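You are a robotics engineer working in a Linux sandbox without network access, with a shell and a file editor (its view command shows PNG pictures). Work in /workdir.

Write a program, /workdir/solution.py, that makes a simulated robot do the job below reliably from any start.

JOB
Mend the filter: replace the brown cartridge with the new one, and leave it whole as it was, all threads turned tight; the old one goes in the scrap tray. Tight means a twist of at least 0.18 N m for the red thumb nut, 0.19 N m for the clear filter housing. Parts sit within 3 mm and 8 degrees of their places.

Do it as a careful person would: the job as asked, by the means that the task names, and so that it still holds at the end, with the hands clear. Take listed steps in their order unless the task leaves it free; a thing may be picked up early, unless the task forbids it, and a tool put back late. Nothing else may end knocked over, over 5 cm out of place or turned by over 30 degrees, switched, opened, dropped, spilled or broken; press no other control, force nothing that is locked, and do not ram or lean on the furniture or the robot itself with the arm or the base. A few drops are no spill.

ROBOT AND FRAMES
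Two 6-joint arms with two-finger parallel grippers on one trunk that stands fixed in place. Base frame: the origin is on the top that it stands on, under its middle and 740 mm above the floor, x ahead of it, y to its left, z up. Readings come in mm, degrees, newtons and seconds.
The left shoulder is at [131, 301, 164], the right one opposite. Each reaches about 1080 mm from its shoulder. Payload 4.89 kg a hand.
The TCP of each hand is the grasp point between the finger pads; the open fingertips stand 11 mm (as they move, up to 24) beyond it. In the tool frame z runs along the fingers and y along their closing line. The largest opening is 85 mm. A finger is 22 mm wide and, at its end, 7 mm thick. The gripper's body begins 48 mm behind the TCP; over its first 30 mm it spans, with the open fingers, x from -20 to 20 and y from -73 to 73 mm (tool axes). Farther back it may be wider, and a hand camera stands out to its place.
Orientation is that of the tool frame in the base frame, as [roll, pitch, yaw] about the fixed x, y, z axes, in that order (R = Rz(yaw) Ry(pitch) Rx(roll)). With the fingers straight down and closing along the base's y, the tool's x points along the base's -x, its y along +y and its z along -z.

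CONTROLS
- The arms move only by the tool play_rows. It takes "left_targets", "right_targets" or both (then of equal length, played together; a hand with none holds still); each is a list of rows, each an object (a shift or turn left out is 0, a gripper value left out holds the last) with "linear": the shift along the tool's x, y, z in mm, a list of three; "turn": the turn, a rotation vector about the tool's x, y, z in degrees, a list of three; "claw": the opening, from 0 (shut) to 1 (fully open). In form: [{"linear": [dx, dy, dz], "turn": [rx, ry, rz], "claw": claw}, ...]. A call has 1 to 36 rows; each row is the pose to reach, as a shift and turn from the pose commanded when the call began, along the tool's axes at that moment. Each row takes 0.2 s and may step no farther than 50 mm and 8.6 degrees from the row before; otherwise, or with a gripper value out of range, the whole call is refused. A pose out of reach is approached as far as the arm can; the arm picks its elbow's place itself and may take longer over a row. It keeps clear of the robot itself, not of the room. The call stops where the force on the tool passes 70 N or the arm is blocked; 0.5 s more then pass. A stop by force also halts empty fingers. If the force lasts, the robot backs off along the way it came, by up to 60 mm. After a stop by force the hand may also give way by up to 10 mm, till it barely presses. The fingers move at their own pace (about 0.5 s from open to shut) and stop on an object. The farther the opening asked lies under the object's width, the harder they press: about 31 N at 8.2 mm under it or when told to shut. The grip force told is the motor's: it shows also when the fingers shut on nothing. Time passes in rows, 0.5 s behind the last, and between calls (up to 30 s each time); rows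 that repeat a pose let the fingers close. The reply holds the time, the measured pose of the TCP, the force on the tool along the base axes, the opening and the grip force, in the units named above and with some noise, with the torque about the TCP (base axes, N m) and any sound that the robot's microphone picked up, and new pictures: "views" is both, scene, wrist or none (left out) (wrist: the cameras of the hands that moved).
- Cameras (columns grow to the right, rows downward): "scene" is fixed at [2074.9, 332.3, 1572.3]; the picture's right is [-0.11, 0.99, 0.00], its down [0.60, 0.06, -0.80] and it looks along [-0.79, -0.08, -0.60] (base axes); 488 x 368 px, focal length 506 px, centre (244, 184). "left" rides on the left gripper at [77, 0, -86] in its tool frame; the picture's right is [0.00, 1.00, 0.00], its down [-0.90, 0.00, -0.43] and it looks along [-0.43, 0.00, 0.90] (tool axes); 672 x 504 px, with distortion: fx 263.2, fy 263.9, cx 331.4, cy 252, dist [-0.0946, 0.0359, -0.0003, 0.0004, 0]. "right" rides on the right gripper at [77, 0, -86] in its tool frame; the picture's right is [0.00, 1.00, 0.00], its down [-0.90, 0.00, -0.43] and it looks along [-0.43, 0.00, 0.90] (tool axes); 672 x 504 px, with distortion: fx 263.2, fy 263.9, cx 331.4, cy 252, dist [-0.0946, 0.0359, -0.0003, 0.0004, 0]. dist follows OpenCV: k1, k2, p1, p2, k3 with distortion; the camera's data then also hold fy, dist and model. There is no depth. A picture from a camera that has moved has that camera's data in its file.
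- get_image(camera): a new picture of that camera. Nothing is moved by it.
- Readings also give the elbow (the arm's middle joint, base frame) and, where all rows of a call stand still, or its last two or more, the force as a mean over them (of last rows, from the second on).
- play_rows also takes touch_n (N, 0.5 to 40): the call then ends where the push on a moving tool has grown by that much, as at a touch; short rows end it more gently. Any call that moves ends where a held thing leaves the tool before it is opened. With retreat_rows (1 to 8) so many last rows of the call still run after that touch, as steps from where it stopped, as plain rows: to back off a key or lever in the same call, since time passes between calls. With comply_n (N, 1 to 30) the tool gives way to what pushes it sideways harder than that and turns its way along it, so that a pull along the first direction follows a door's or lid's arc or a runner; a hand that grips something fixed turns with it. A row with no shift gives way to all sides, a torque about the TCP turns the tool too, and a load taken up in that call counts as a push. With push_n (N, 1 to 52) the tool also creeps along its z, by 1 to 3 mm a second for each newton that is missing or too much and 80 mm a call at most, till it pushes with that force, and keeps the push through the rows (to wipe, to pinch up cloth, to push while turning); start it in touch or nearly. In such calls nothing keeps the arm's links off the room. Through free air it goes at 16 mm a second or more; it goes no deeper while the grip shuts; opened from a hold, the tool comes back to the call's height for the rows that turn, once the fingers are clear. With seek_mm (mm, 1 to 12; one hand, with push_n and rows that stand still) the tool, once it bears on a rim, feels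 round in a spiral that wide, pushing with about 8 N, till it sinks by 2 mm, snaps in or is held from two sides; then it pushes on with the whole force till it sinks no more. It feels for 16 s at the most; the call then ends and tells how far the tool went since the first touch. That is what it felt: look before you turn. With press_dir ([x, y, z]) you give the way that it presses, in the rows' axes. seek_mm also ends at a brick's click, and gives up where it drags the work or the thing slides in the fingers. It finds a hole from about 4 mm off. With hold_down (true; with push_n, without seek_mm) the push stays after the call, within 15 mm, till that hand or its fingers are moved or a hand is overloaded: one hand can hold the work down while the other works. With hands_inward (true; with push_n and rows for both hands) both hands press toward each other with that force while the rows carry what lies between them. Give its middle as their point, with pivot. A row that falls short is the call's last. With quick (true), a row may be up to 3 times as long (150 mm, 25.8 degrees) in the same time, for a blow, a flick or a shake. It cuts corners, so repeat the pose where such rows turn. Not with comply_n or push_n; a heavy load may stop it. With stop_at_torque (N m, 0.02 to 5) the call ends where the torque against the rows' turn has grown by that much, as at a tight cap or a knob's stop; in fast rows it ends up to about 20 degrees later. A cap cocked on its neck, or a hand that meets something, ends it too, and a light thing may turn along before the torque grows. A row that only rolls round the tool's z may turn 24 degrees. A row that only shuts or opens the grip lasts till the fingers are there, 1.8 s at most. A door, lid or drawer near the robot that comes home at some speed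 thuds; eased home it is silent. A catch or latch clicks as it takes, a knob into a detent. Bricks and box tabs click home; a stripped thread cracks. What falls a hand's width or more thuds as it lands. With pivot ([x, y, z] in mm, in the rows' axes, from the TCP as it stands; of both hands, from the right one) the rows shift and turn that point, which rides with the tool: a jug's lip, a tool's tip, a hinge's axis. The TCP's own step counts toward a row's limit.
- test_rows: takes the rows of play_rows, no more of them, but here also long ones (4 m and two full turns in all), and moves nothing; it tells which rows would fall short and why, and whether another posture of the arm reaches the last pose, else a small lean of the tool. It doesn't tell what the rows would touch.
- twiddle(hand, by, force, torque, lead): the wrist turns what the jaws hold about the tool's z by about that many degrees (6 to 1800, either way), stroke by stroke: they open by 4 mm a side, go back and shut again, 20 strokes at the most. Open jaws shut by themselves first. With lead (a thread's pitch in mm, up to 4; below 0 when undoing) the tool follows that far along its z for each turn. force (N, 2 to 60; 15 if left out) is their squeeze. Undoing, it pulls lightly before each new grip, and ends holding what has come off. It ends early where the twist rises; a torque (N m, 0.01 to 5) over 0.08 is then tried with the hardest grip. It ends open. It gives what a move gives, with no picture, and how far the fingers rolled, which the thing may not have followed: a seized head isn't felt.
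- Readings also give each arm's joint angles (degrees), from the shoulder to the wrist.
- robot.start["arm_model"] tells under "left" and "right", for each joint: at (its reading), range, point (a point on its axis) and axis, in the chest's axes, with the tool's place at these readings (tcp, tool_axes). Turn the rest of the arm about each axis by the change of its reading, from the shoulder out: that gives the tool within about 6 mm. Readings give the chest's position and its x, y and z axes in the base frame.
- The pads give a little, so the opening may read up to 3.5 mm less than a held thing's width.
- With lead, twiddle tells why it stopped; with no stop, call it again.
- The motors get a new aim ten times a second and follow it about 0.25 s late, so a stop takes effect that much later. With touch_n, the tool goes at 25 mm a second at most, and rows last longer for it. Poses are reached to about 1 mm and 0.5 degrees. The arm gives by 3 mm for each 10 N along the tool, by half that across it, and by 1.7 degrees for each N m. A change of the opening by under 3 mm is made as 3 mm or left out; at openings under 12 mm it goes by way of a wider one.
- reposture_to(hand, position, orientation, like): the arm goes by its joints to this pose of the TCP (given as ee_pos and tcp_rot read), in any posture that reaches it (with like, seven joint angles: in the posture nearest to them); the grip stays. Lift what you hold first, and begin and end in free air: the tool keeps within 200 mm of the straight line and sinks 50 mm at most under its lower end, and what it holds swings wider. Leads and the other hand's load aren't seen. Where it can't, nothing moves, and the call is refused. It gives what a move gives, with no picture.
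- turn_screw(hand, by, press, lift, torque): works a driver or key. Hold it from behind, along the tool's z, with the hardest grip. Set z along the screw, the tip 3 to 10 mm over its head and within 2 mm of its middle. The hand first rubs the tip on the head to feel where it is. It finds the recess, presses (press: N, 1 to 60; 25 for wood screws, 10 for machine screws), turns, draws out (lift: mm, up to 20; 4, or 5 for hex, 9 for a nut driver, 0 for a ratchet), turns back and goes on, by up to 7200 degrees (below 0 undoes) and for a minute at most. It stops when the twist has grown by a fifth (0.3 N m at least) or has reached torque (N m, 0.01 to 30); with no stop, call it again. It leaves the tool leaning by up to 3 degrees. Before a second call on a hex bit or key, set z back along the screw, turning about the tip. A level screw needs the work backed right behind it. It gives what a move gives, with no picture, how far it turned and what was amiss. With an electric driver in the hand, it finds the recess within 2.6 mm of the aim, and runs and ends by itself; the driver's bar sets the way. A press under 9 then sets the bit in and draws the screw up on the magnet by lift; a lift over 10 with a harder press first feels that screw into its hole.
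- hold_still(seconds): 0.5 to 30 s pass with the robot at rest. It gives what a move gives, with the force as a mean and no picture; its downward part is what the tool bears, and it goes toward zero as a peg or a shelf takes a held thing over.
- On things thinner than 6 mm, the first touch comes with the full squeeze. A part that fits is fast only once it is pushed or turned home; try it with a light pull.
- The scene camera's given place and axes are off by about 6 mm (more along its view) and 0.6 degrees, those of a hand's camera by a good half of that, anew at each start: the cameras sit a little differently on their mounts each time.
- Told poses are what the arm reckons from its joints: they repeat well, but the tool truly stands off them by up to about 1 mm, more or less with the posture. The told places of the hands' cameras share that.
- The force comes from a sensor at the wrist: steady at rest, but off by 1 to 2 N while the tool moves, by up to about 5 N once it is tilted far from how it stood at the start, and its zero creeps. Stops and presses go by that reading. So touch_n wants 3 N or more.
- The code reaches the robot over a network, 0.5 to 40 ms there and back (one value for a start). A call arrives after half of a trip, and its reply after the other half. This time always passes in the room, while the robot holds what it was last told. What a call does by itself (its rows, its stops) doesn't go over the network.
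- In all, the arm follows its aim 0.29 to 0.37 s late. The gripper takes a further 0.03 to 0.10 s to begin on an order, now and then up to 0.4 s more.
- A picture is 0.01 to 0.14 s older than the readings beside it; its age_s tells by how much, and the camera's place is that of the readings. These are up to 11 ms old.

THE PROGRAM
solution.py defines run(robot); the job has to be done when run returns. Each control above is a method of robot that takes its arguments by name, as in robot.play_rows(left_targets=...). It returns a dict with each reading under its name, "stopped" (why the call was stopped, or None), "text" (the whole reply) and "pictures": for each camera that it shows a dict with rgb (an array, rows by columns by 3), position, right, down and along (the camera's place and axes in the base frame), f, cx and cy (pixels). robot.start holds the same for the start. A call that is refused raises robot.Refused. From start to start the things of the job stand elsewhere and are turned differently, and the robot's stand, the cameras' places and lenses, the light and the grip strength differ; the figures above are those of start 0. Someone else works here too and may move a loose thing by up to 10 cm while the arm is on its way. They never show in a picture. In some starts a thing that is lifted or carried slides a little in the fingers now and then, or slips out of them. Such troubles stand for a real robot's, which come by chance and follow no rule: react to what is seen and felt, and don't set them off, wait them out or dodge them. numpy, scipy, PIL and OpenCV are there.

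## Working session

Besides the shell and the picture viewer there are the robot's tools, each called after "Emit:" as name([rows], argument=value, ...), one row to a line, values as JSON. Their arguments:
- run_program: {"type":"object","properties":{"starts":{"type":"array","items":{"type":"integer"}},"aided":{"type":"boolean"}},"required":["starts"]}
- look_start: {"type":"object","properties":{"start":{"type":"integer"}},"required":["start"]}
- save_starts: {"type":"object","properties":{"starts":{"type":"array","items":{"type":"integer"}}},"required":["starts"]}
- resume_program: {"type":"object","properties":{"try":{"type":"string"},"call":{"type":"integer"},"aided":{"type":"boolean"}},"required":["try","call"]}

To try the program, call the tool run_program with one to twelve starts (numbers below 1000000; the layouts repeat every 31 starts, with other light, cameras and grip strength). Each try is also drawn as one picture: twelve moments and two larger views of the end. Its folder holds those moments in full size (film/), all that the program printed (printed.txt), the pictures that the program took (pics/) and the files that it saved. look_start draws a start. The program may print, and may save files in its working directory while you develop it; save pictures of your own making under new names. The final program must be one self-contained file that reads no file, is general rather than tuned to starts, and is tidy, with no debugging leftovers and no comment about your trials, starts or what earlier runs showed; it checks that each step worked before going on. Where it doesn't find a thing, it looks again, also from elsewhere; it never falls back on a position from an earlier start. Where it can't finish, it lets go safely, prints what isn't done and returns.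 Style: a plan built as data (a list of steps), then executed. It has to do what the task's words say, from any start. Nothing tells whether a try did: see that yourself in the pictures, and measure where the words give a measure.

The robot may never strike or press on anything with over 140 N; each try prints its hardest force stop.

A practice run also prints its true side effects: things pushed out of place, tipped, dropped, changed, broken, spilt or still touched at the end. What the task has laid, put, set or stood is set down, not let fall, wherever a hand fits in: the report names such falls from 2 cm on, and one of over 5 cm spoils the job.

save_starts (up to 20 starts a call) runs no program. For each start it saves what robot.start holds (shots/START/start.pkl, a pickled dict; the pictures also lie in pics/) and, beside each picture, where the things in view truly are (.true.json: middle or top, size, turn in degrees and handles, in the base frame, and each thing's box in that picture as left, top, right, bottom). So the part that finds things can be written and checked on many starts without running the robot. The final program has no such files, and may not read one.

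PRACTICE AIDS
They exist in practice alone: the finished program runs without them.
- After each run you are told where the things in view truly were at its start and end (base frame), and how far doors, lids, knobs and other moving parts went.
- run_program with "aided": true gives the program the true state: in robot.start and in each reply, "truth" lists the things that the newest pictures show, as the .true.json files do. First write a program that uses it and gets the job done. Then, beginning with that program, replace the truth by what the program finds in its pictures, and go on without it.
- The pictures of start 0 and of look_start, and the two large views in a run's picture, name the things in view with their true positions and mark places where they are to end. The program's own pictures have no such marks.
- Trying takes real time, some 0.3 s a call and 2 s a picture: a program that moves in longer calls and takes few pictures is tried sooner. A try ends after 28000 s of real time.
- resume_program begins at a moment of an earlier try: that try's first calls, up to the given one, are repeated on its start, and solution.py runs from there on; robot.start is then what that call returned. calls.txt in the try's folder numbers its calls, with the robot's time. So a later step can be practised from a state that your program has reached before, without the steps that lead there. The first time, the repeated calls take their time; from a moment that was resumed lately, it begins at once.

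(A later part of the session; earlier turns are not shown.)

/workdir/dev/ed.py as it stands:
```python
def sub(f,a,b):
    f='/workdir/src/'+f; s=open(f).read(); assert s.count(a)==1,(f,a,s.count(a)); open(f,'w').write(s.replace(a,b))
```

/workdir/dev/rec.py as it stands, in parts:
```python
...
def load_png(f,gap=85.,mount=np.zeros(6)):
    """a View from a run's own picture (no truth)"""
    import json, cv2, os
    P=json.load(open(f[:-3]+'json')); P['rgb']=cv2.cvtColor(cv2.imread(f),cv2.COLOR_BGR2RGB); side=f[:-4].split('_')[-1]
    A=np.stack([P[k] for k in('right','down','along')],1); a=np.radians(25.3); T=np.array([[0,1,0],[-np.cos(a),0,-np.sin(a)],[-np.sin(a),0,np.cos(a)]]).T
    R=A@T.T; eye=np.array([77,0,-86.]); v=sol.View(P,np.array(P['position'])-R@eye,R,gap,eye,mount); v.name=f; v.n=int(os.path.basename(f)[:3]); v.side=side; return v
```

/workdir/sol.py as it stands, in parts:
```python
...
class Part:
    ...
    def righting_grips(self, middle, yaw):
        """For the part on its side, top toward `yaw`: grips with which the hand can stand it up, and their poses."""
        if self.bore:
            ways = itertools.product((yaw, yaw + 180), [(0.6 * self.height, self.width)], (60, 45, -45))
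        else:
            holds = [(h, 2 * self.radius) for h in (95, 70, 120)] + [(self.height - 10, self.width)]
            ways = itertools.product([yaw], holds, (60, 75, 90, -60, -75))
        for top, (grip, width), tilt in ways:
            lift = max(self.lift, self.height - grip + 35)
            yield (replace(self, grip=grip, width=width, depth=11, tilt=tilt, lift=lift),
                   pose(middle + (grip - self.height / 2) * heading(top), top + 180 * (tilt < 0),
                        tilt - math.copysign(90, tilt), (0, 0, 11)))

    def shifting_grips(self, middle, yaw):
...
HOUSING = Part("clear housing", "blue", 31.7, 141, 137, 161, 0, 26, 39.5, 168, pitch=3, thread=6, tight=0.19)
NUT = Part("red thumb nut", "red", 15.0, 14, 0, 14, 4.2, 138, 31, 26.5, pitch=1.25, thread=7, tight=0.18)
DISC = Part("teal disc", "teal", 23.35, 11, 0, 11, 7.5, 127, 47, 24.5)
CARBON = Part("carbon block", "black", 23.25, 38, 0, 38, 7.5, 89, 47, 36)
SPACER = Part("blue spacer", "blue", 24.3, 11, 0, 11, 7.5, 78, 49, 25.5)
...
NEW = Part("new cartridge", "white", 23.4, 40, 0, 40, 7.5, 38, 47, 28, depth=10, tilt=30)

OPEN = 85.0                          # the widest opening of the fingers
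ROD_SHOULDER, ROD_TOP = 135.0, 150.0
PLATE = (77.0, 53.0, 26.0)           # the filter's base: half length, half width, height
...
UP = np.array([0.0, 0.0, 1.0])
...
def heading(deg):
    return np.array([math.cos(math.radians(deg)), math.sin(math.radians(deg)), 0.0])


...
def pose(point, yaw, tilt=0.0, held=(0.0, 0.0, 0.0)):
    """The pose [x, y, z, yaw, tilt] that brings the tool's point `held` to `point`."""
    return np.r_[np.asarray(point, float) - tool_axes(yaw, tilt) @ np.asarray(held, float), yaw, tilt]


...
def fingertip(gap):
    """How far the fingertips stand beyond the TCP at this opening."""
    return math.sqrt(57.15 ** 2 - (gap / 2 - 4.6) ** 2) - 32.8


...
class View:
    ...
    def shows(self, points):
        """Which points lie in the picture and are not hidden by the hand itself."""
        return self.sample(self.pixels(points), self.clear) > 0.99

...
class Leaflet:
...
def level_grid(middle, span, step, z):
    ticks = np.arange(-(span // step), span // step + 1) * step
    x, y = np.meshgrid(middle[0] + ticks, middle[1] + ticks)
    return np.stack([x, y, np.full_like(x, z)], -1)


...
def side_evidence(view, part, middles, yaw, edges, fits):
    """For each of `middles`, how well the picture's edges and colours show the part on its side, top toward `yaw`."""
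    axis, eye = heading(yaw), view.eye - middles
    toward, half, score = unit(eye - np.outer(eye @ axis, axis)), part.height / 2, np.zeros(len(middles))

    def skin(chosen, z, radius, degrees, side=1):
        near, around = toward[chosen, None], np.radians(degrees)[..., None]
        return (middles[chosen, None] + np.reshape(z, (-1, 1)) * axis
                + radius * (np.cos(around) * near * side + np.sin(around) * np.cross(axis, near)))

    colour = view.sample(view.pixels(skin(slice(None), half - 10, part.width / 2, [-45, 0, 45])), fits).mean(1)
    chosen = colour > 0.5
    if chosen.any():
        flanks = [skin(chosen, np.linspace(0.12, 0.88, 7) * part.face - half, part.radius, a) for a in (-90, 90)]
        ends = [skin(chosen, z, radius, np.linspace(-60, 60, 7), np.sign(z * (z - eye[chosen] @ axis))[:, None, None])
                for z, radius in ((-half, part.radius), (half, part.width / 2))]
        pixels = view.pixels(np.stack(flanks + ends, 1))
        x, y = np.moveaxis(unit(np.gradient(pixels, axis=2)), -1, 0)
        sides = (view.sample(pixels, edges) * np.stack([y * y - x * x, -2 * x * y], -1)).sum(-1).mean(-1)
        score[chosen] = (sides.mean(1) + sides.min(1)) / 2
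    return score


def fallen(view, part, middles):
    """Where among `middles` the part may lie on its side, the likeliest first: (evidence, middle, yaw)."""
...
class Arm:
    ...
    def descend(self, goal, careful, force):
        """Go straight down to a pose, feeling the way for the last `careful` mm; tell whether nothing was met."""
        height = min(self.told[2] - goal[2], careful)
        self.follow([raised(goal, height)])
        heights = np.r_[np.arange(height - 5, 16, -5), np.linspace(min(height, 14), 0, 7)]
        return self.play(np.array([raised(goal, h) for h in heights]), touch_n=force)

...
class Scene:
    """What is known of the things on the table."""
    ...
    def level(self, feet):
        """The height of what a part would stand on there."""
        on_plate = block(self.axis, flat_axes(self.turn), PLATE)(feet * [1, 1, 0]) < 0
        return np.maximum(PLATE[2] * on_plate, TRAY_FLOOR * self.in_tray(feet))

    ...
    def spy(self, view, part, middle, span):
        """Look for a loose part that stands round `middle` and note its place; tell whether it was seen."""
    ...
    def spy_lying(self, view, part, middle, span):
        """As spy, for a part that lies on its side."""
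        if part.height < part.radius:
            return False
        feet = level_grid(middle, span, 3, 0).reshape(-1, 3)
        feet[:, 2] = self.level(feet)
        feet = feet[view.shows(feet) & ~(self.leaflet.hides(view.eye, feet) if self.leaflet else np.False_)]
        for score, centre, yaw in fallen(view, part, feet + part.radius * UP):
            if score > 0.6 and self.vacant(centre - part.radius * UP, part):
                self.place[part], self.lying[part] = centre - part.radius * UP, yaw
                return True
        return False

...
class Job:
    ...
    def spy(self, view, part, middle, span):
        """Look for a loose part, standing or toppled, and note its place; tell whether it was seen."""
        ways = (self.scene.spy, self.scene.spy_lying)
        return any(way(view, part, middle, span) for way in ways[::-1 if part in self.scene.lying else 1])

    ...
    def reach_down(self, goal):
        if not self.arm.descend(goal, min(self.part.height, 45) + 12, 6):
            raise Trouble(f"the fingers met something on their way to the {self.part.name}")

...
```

```bash
cd /workdir; export OMP_NUM_THREADS=1; cat > /tmp/e.py <<'EOF'
import sys; sys.path.insert(0,'dev')
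from ed import sub
sub('e_scene.py','''        if part.height < part.radius:
            return False
''','')
sub('b2_find.py','skin(slice(None), half - 10,','skin(slice(None), max(half - 10, 0),')
sub('0_head.py','''            ways = itertools.product((yaw, yaw + 180), [(0.6 * self.height, self.width)], (60, 45, -45))
''','''            tilts = (60, 45, -45) if self.height > self.radius else (45, -45)
            ways = itertools.product((yaw, yaw + 180), [(0.6 * self.height, self.width)], tilts)
''')
sub('0_head.py','''            lift = max(self.lift, self.height - grip + 35)
            yield (replace(self, grip=grip, width=width, depth=11, tilt=tilt, lift=lift),
                   pose(middle + (grip - self.height / 2) * heading(top), top + 180 * (tilt < 0),
                        tilt - math.copysign(90, tilt), (0, 0, 11)))
''','''            cos, sin, _ = heading(abs(tilt))
            beyond = min(fingertip(width) - 11, (self.radius - 2.5 - PAD * cos) / sin)
            grip, depth = max(grip, beyond * cos + PAD * sin + 2), fingertip(width) - beyond
            lift = max(self.lift, self.height - grip + 35)
            yield (replace(self, grip=grip, width=width, depth=depth, tilt=tilt, lift=lift),
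                   pose(middle + (grip - self.height / 2) * heading(top), top + 180 * (tilt < 0),
                        tilt - math.copysign(90, tilt), (0, 0, depth)))
''')
sub('0_head.py','''        """For the part on its side, top toward `yaw`: grips with which the hand can stand it up, and their poses."""
''','''        """For the part on its side, top toward `yaw`: grips with which the hand can stand it up, and their poses.

        The fingertips stay off the table, both as it lies and as it then stands.
        """
''')
sub('0_head.py','''OPEN = 85.0                          # the widest opening of the fingers
''','''OPEN, PAD = 85.0, 11.0               # the widest opening of the fingers, and half the width of one
''')
sub('f_job.py','self.arm.descend(goal, min(self.part.height, 45) + 12, 6)','self.arm.descend(goal, 57, 6)')
EOF
python3 /tmp/e.py; python3 dev/build.py; awk 'length>120' sol.py
cat > /tmp/t8.py <<'EOF'
import sys,glob,pickle; sys.path[:0]=['/workdir','/workdir/dev']
import rec
from sol import *
np.set_printoptions(precision=1,suppress=True,linewidth=200)
for p in (NUT,DISC,SPACER,CARBON,NEW,HOUSING): print(p.name,[(g.tilt,round(g.grip,1),round(g.depth,1)) for g,_ in p.righting_grips(np.zeros(3),0)][:3])
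S=Scene(); S.axis=np.array([230,0,0.]); S.turn=-90; S.tray=(np.array([133,-225,0.]),72)
for f in sorted(glob.glob('runs/033_start345/pics/*.png'))[28:48]:
    v=rec.load_png(f,49. if '241' in f else 85.)
    g=level_grid(v.tcp,260,3,0).reshape(-1,3); g[:,2]=S.level(g); g=g[v.shows(g)]
    r=fallen(v,NUT,g+15*UP); S.place={}; st=S.spy(v,NUT,v.tcp,260)
    print(v.n,v.tcp.round(),'standing',st and S.place[NUT],*['%.2f %s %.0f;'%x for x in r[:3]])
EOF
python3 /tmp/t8.py
```

```text
red thumb nut [(45, np.float64(14.5), np.float64(16.6)), (-45, np.float64(14.5), np.float64(16.6)), (45, np.float64(14.5), np.float64(16.6))]
teal disc [(45, np.float64(16.9), 11.0), (-45, np.float64(16.9), 11.0), (45, np.float64(16.9), 11.0)]
blue spacer [(45, np.float64(16.7), 11.0), (-45, np.float64(16.7), 11.0), (45, np.float64(16.7), 11.0)]
carbon block [(60, 22.8, 11.0), (45, 22.8, 11.0), (-45, 22.8, 11.0)]
new cartridge [(60, 24.0, 11.0), (45, 24.0, 11.0), (-45, 24.0, 11.0)]
clear housing [(60, 95, 11.0), (75, 95, 11.0), (90, 95, 11.0)]
219 [337. -47. 261.] standing False 0.85 [348.6 -70.2  15. ] 95; 0.43 [348.6 -70.2  15. ] 70; 0.32 [352.6 -75.2  15. ] 128;
221 [337. -47. 261.] standing False 0.87 [346.4 -70.7  15. ] 95; 0.45 [347.4 -70.7  15. ] 120; 0.40 [  81.4 -244.7   19. ] 35;
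224 [338. -46. 262.] standing False 0.84 [346.5 -71.5  15. ] 95; 0.33 [347.5 -72.5  15. ] 120; 0.29 [ 165.5 -268.5   19. ] 52;
226 [337. -46. 261.] standing False 0.83 [347.9 -70.9  15. ] 98; 0.32 [ 104.9 -156.9   19. ] 18; 0.26 [  85.9 -239.9   19. ] 35;
229 [336. -46. 261.] standing False 0.75 [349.3 -70.4  15. ] 100; 0.41 [348.3 -69.4  15. ] 80; 0.33 [ 168.3 -264.4   19. ] 38;
233 [ 476. -126.  321.] standing False 0.80 [348.5 -73.4  15. ] 98; 0.40 [353.5 -77.4  15. ] 130; 0.26 [348.5 -72.4  15. ] 70;
235 [457.  61. 321.] standing False 0.82 [350.8 -71.   15. ] 92; 0.48 [349.8 -71.   15. ] 70; 0.43 [349.8 -73.   15. ] 120;
237 [272. 101. 321.] standing [348.8 -69.5   0. ] 0.89 [347.2 -68.3  15. ] 95; 0.57 [347.2 -69.3  15. ] 120; 0.45 [348.2 -68.3  15. ] 70;
241 [347. -70.  97.] standing False 0.79 [348.4 -72.4  15. ] 95; 0.31 [ 174.4 -290.4   15. ] 115; 0.30 [356.4 -72.4  15. ] 32;
248 [346. -71. 261.] standing False 0.74 [349.3 -72.   15. ] 70; 0.30 [359.3 -77.   15. ] 32; 0.27 [ 163.3 -270.    19. ] 50;
250 [347. -71. 261.] standing False 0.81 [348.3 -71.5  15. ] 68; 0.40 [349.3 -71.5  15. ] 90; 0.30 [355.3 -69.5  15. ] 32;
252 [348. -71. 261.] standing False 0.81 [347.2 -72.   15. ] 72; 0.35 [ 160.2 -265.    19. ] 70; 0.31 [ 170.2 -276.    19. ] 42;
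255 [348. -70. 261.] standing False 0.86 [348.  -71.5  15. ] 70; 0.40 [348.  -72.5  15. ] 50; 0.32 [ 162.  -276.5   19. ] 70;
257 [348. -70. 261.] standing False 0.84 [349.  -72.5  15. ] 70; 0.43 [351.  -72.5  15. ] 50; 0.35 [ 110.  -152.5   19. ] 28;
260 [ 342. -231.  321.] standing False 0.89 [347.  -73.1  15. ] 70; 0.54 [348.  -74.1  15. ] 50; 0.35 [346.  -78.1  15. ] 95;
262 [ 499. -126.  321.] standing False 0.62 [349.5 -73.7  15. ] 70;
264 [446.  55. 320.] standing False 0.86 [350.3 -71.7  15. ] 70; 0.63 [350.3 -70.7  15. ] 50; 0.55 [350.3 -71.7  15. ] 90;
267 [258.  62. 320.] standing False 0.84 [348.3 -69.8  15. ] 70; 0.51 [348.3 -69.8  15. ] 90; 0.31 [349.3 -68.8  15. ] 110;
270 [ 194. -115.  321.] standing False 0.78 [345.7 -70.   15. ] 70; 0.51 [345.7 -71.   15. ] 50; 0.46 [346.7 -70.   15. ] 90;
273 [656.  18. 380.] standing False
```

```bash
cd /workdir && ls && wc -l sol.py solution.py && diff sol.py solution.py
```

```text
__pycache__
dev
keep
pics
runs
shots
sol.py
solution.py
src
start0
  1647 sol.py
  1642 solution.py
  3289 total
69,72c69
<         """For the part on its side, top toward `yaw`: grips with which the hand can stand it up, and their poses.
< 
<         The fingertips stay off the table, both as it lies and as it then stands.
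<         """
---
>         """For the part on its side, top toward `yaw`: grips with which the hand can stand it up, and their poses."""
74,75c71
<             tilts = (60, 45, -45) if self.height > self.radius else (45, -45)
<             ways = itertools.product((yaw, yaw + 180), [(0.6 * self.height, self.width)], tilts)
---
>             ways = itertools.product((yaw, yaw + 180), [(0.6 * self.height, self.width)], (60, 45, -45))
80,82d75
<             cos, sin, _ = heading(abs(tilt))
<             beyond = min(fingertip(width) - 11, (self.radius - 2.5 - PAD * cos) / sin)
<             grip, depth = max(grip, beyond * cos + PAD * sin + 2), fingertip(width) - beyond
84c77
<             yield (replace(self, grip=grip, width=width, depth=depth, tilt=tilt, lift=lift),
---
>             yield (replace(self, grip=grip, width=width, depth=11, tilt=tilt, lift=lift),
86c79
<                         tilt - math.copysign(90, tilt), (0, 0, depth)))
---
>                         tilt - math.copysign(90, tilt), (0, 0, 11)))
105c98
< OPEN, PAD = 85.0, 11.0               # the widest opening of the fingers, and half the width of one
---
> OPEN = 85.0                          # the widest opening of the fingers
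414c407
<     colour = view.sample(view.pixels(skin(slice(None), max(half - 10, 0), part.width / 2, [-45, 0, 45])), fits).mean(1)
---
>     colour = view.sample(view.pixels(skin(slice(None), half - 10, part.width / 2, [-45, 0, 45])), fits).mean(1)
879a873,874
>         if part.height < part.radius:
>             return False
1401c1396
<         if not self.arm.descend(goal, 57, 6):
---
>         if not self.arm.descend(goal, min(self.part.height, 45) + 12, 6):
```

```bash
cd /workdir && cat src/0_head.py src/a_geom.py src/b1_view.py
```

```text
"""Mend the water filter: take it apart, swap the cartridge, and screw it together again.

Lengths are in mm, angles in degrees. A hand's pose is [x, y, z, yaw, tilt], see tool_axes.
"""
import itertools
import math
from contextlib import suppress
from dataclasses import dataclass, replace

import cv2
import numpy as np
from scipy.ndimage import gaussian_filter1d
from scipy.optimize import least_squares
from scipy.spatial.transform import Rotation


class Trouble(Exception):
    """A step did not work out."""


@dataclass(frozen=True)
class Part:
    """A round part and a way to grip it. Heights are taken from its underside."""
    name: str
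    colour: str
    radius: float
    face: float             # height of its round top face
    wall: float             # height at which the wall under that face begins
    height: float
    bore: float             # radius of the hole in its face, or 0
    seat: float             # where its underside is when it is on the filter, over the table
    width: float            # between the fingers
    grip: float             # height of the point on its axis that the fingers aim at
    depth: float = 0.0      # how far beyond the TCP that point lies
    tilt: float = 0.0       # lean of the hand, for parts that sit too low on the rod for the palm
    slack: float = 18.0     # how much wider than the part the fingers open
    lift: float = 70.0      # how high it is lifted off the table before it is carried
    pitch: float = 0.0      # of its thread
    thread: float = 0.0     # how far over its seat it rests before it is turned
    tight: float = 0.0      # the twist asked for, N m

    @property
    def opening(self):
        return self.width + self.slack

    @property
    def leeway(self):
        """How far from its seat it may seem to be, and yet not be caught on the rod's shoulder or end."""
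        return 3.0 if self.thread else min(12.0, (ROD_SHOULDER - self.seat) / 2)

    @property
    def overlap(self):
        """How far it can slide down between the pads before it leaves them."""
        return self.height - self.grip + fingertip(self.width) - self.depth

    @property
    def held(self):
        """The middle of its underside in the frame of the tool that holds it."""
        return tool_axes(0, self.tilt).T @ (-self.grip * UP) + [0, 0, self.depth]

    def odd_grips(self):
        """Grips by its upper end with the fingertips, for places where the usual one has no room."""
        for tilt in (0, 8, -8, 16, -16, 25, -25, 40):
            grip = max(self.height - 6, 9 + abs(tilt) / 5)
            if grip <= self.height:
                yield replace(self, grip=grip, depth=fingertip(self.width) - 7, tilt=tilt, slack=10, lift=22)

    def righting_grips(self, middle, yaw):
        """For the part on its side, top toward `yaw`: grips with which the hand can stand it up, and their poses.

        The fingertips stay off the table, both as it lies and as it then stands.
        """
        if self.bore:
            tilts = (60, 45, -45) if self.height > self.radius else (45, -45)
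            ways = itertools.product((yaw, yaw + 180), [(0.6 * self.height, self.width)], tilts)
        else:
            holds = [(h, 2 * self.radius) for h in (95, 70, 120)] + [(self.height - 10, self.width)]
            ways = itertools.product([yaw], holds, (60, 75, 90, -60, -75))
        for top, (grip, width), tilt in ways:
            cos, sin, _ = heading(abs(tilt))
            beyond = min(fingertip(width) - 11, (self.radius - 2.5 - PAD * cos) / sin)
            grip, depth = max(grip, beyond * cos + PAD * sin + 2), fingertip(width) - beyond
            lift = max(self.lift, self.height - grip + 35)
            yield (replace(self, grip=grip, width=width, depth=depth, tilt=tilt, lift=lift),
                   pose(middle + (grip - self.height / 2) * heading(top), top + 180 * (tilt < 0),
                        tilt - math.copysign(90, tilt), (0, 0, depth)))

    def shifting_grips(self, middle, yaw):
        """For a short part on its side: grips with which it can only be moved as it lies, and their poses."""
        lump = replace(self, radius=math.hypot(self.radius, self.height / 2), face=2 * self.radius,
                       height=2 * self.radius, grip=self.radius, depth=14, slack=12)
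        for turn, tilt in itertools.product(range(0, 360, 90) if self.bore else (), (0, 20, -20)):
            yield (replace(lump, width=self.height if turn % 180 else self.width, tilt=tilt),
                   pose(middle, yaw + turn, tilt, (0, 0, lump.depth)))


HOUSING = Part("clear housing", "blue", 31.7, 141, 137, 161, 0, 26, 39.5, 168, pitch=3, thread=6, tight=0.19)
NUT = Part("red thumb nut", "red", 15.0, 14, 0, 14, 4.2, 138, 31, 26.5, pitch=1.25, thread=7, tight=0.18)
DISC = Part("teal disc", "teal", 23.35, 11, 0, 11, 7.5, 127, 47, 24.5)
CARBON = Part("carbon block", "black", 23.25, 38, 0, 38, 7.5, 89, 47, 36)
SPACER = Part("blue spacer", "blue", 24.3, 11, 0, 11, 7.5, 78, 49, 25.5)
OLD = Part("brown cartridge", "brown", 23.4, 40, 0, 40, 7.5, 38, 47, 28, depth=10, tilt=30)
NEW = Part("new cartridge", "white", 23.4, 40, 0, 40, 7.5, 38, 47, 28, depth=10, tilt=30)

OPEN, PAD = 85.0, 11.0               # the widest opening of the fingers, and half the width of one
ROD_SHOULDER, ROD_TOP = 135.0, 150.0
PLATE = (77.0, 53.0, 26.0)           # the filter's base: half length, half width, height
INLET = (-49.0, 62.0, 14.0)          # in the base's own frame
TAP = ((60.0, 34.0), (126.0, 54.0), 120.0)   # foot, mouth, height
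TRAY = (75.0, 60.0, 35.0)            # half length, half width, height
TRAY_FLOOR = 4.0
LEAFLET = (420.0, 193.0, 265.0)      # width, depth of its foot, height
LEAFLET_LEAN = 26.8
LEAFLET_PROPS = (80.0, 180.0, -17.0, 216.0)  # inset from its ends; foot, lean and length of their back edge
# --------------------------------------------------------------------------- geometry

UP = np.array([0.0, 0.0, 1.0])


def unit(v):
    v = np.asarray(v, float)
    return v / np.maximum(np.linalg.norm(v, axis=-1, keepdims=True), 1e-9)


def heading(deg):
    return np.array([math.cos(math.radians(deg)), math.sin(math.radians(deg)), 0.0])


def wrap(deg):
    return (deg + 180.0) % 360.0 - 180.0


def at(xy, z):
    return np.array([xy[0], xy[1], z], float)


def apart(a, b):
    return math.hypot(a[0] - b[0], a[1] - b[1])


def tool_axes(yaw, tilt):
    """Tool frame(s): the camera's side faces `yaw`, the fingers lean by `tilt` toward it."""
    yaw, tilt = np.broadcast_arrays(np.radians(yaw), np.radians(tilt))
    c, s, ct, st = np.cos(yaw), np.sin(yaw), np.cos(tilt), np.sin(tilt)
    return np.stack([np.stack([c * ct, s * ct, st], -1), np.stack([s, -c, 0 * c], -1),
                     np.stack([c * st, s * st, -ct], -1)], -1)


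def pose(point, yaw, tilt=0.0, held=(0.0, 0.0, 0.0)):
    """The pose [x, y, z, yaw, tilt] that brings the tool's point `held` to `point`."""
    return np.r_[np.asarray(point, float) - tool_axes(yaw, tilt) @ np.asarray(held, float), yaw, tilt]


def raised(p, dz):
    return p + [0.0, 0.0, dz, 0.0, 0.0]


def between(a, b, mm, deg):
    """Poses from a to b, both included, in steps of at most `mm` and `deg`."""
    d = b - a
    n = max(1, math.ceil(np.linalg.norm(d[:3]) / mm), math.ceil(math.hypot(d[3], d[4]) / deg))
    return a + np.linspace(0, 1, n + 1)[:, None] * d


def fingertip(gap):
    """How far the fingertips stand beyond the TCP at this opening."""
    return math.sqrt(57.15 ** 2 - (gap / 2 - 4.6) ** 2) - 32.8
# --------------------------------------------------------------------------- pictures

class View:
    """A hand's picture. `eye` is the camera's told place on the tool, `mount` its shift and turn (rad) from there."""

    def __init__(self, picture, tcp, axes, gap, eye, mount):
        self.rgb, self.tcp, self.tool, self.gap = picture["rgb"], tcp, axes, gap
        self.told = tcp + axes @ eye, np.stack([picture[k] for k in ("right", "down", "along")], 1)
        self.lens = np.array([[picture["f"], 0, picture["cx"]], [0, picture["fy"], picture["cy"]], [0, 0, 1.0]])
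        self.dist = np.array(picture["dist"], float)
        self.colour = cv2.GaussianBlur(self.rgb.astype(np.float32), (0, 0), 0.7)
        self.remount(mount)
        self.clear = np.pad(np.ones(np.subtract(self.rgb.shape[:2], 8), np.float32), 4)
        self.hide_hand()
        spread, top = np.ptp(self.colour, axis=2), self.colour.max(2)
        grey = self.colour[(spread < 0.3 * top) & (top > 50) & (top < 240)]
        cast = np.median(grey / grey.mean(1, keepdims=True), 0) if len(grey) else np.ones(3, np.float32)
        self.hsv = cv2.cvtColor(self.colour / cast, cv2.COLOR_RGB2HSV)

    def remount(self, mount):
        self.eye = self.told[0] + self.told[1] @ mount[:3]
        self.axes = self.told[1] @ Rotation.from_rotvec(mount[3:]).as_matrix()

    def pixels(self, points):
        c = (np.asarray(points, float) - self.eye) @ self.axes
        depth = np.maximum(c[..., 2], 1e-3)
        x, y = np.clip(c[..., 0] / depth, -9, 9), np.clip(c[..., 1] / depth, -9, 9)
        k1, k2, p1, p2, k3 = self.dist
        r = x * x + y * y
        x, y = x * k + 2 * p1 * x * y + p2 * (r + 2 * x * x), y * k + p1 * (r + 2 * y * y) + 2 * p2 * x * y
        return np.stack([self.lens[0, 0] * x + self.lens[0, 2], self.lens[1, 1] * y + self.lens[1, 2]], -1)

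    def rays(self, pixels):
        flat = cv2.undistortPointsIter(np.asarray(pixels, float).reshape(-1, 1, 2), self.lens, self.dist, None, None,
                                       (cv2.TERM_CRITERIA_COUNT, 20, 0)).reshape(-1, 2)
        return unit(np.c_[flat, np.ones(len(flat))] @ self.axes.T)

    def on_level(self, pixels, z):
        rays = self.rays(pixels)
        return self.eye + rays * ((z - self.eye[2]) / np.minimum(rays[:, 2:], -1e-3))

    @staticmethod
    def sample(pixels, image):
        shape = pixels.shape[:-1]
        uv = pixels.reshape(len(pixels), -1, 2).astype(np.float32)
        out = cv2.remap(image, uv[..., 0], uv[..., 1], cv2.INTER_LINEAR, borderMode=cv2.BORDER_REPLICATE)
        return out.reshape(shape + out.shape[2:])

    def shows(self, points):
        """Which points lie in the picture and are not hidden by the hand itself."""
        return self.sample(self.pixels(points), self.clear) > 0.99

    def hide(self, points):
        """Take the pixels behind a convex body out of use."""
        hull = cv2.convexHull(np.clip(self.pixels(points), -3000, 3000).astype(np.int32))
        cv2.fillConvexPoly(self.clear, hull, 0.0)

    def hide_hand(self):
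        tip, y = fingertip(self.gap), self.gap / 2
        boxes = [([-20, -75, -70], [20, 75, -46])]
        for s in (-1, 1):
            for half, y0, y1, z0, z1 in ((11, y, y + 8, tip - 38, tip), (11, y + 6, y + 14, tip - 38, tip - 5),
                                         (20, y - 5, y + 36, -50, tip - 36), (20, 8, 78, -70, tip - 52)):
                boxes.append(([-half, min(s * y0, s * y1), z0], [half, max(s * y0, s * y1), z1]))
        for low, high in boxes:
            corners = np.array(list(itertools.product(*np.linspace(np.subtract(low, 1.5), np.add(high, 1.5), 3).T)))
            self.hide(self.tcp + corners @ self.tool.T)

    def hide_part(self, part, foot):
        self.hide(np.array([foot + (part.radius + 3) * heading(a) + z * UP
                            for a in range(0, 360, 20) for z in (0, part.height)]))

    def likeness(self, colour):
        """How well each pixel fits a named colour, from 0 to 1."""
        hue, saturation, value = np.moveaxis(self.hsv, -1, 0)
        ramp = lambda x, a, b: np.clip((x - a) / (b - a), 0, 1)
        if colour == "white":
            return ramp(saturation, 0.3, 0.2) * ramp(value, 45, 75)
        if colour == "black":
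            return ramp(saturation * value, 35, 20) * ramp(value, 115, 85)
        middle, spread, least = {"blue": (217, 20, 0.5), "red": (358, 14, 0.5), "teal": (175, 20, 0.4),
                                 "brown": (28, 12, 0.35)}[colour]
        return (ramp(np.abs(wrap(hue - middle)), spread + 8, spread) * ramp(saturation, least - 0.12, least)
                * ramp(value, 15, 30))


def textured_points(views):
    """Points in space, from corners that are followed through pictures taken a short way apart."""
    greys = [cv2.cvtColor(v.rgb, cv2.COLOR_RGB2GRAY) for v in views]
    corners = cv2.goodFeaturesToTrack(greys[0], 2500, 0.004, 3)
    if corners is None:
        return np.zeros((0, 3))
    tracks, good = [corners[:, 0]], True
    for view, grey in zip(views[1:], greys[1:]):
        best, least = np.zeros_like(tracks[0]), np.full(len(corners), np.inf)
        for level in (0, 130, 240):
            guess = view.pixels(views[0].on_level(tracks[0], level)).astype(np.float32).reshape(-1, 1, 2)
            found, ok, error = cv2.calcOpticalFlowPyrLK(greys[0], grey, corners, guess, winSize=(11, 11), maxLevel=2,
                                                        flags=cv2.OPTFLOW_USE_INITIAL_FLOW)
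            error = np.where(ok[:, 0] > 0, error[:, 0], np.inf)
            best[error < least], least = found[error < least, 0], np.minimum(error, least)
        tracks.append(best)
        good &= least < 25
    across = [np.eye(3) - r[:, :, None] * r[:, None] for r in (v.rays(t) for v, t in zip(views, tracks))]
    pull = sum(a @ v.eye for a, v in zip(across, views))
    points = np.linalg.solve(sum(across) + 1e-9 * np.eye(3), pull[..., None])[..., 0]
    for view, track in zip(views, tracks):
        good &= (np.linalg.norm(view.pixels(points) - track, axis=1) < 0.6) & view.shows(points)
    return points[good]
```

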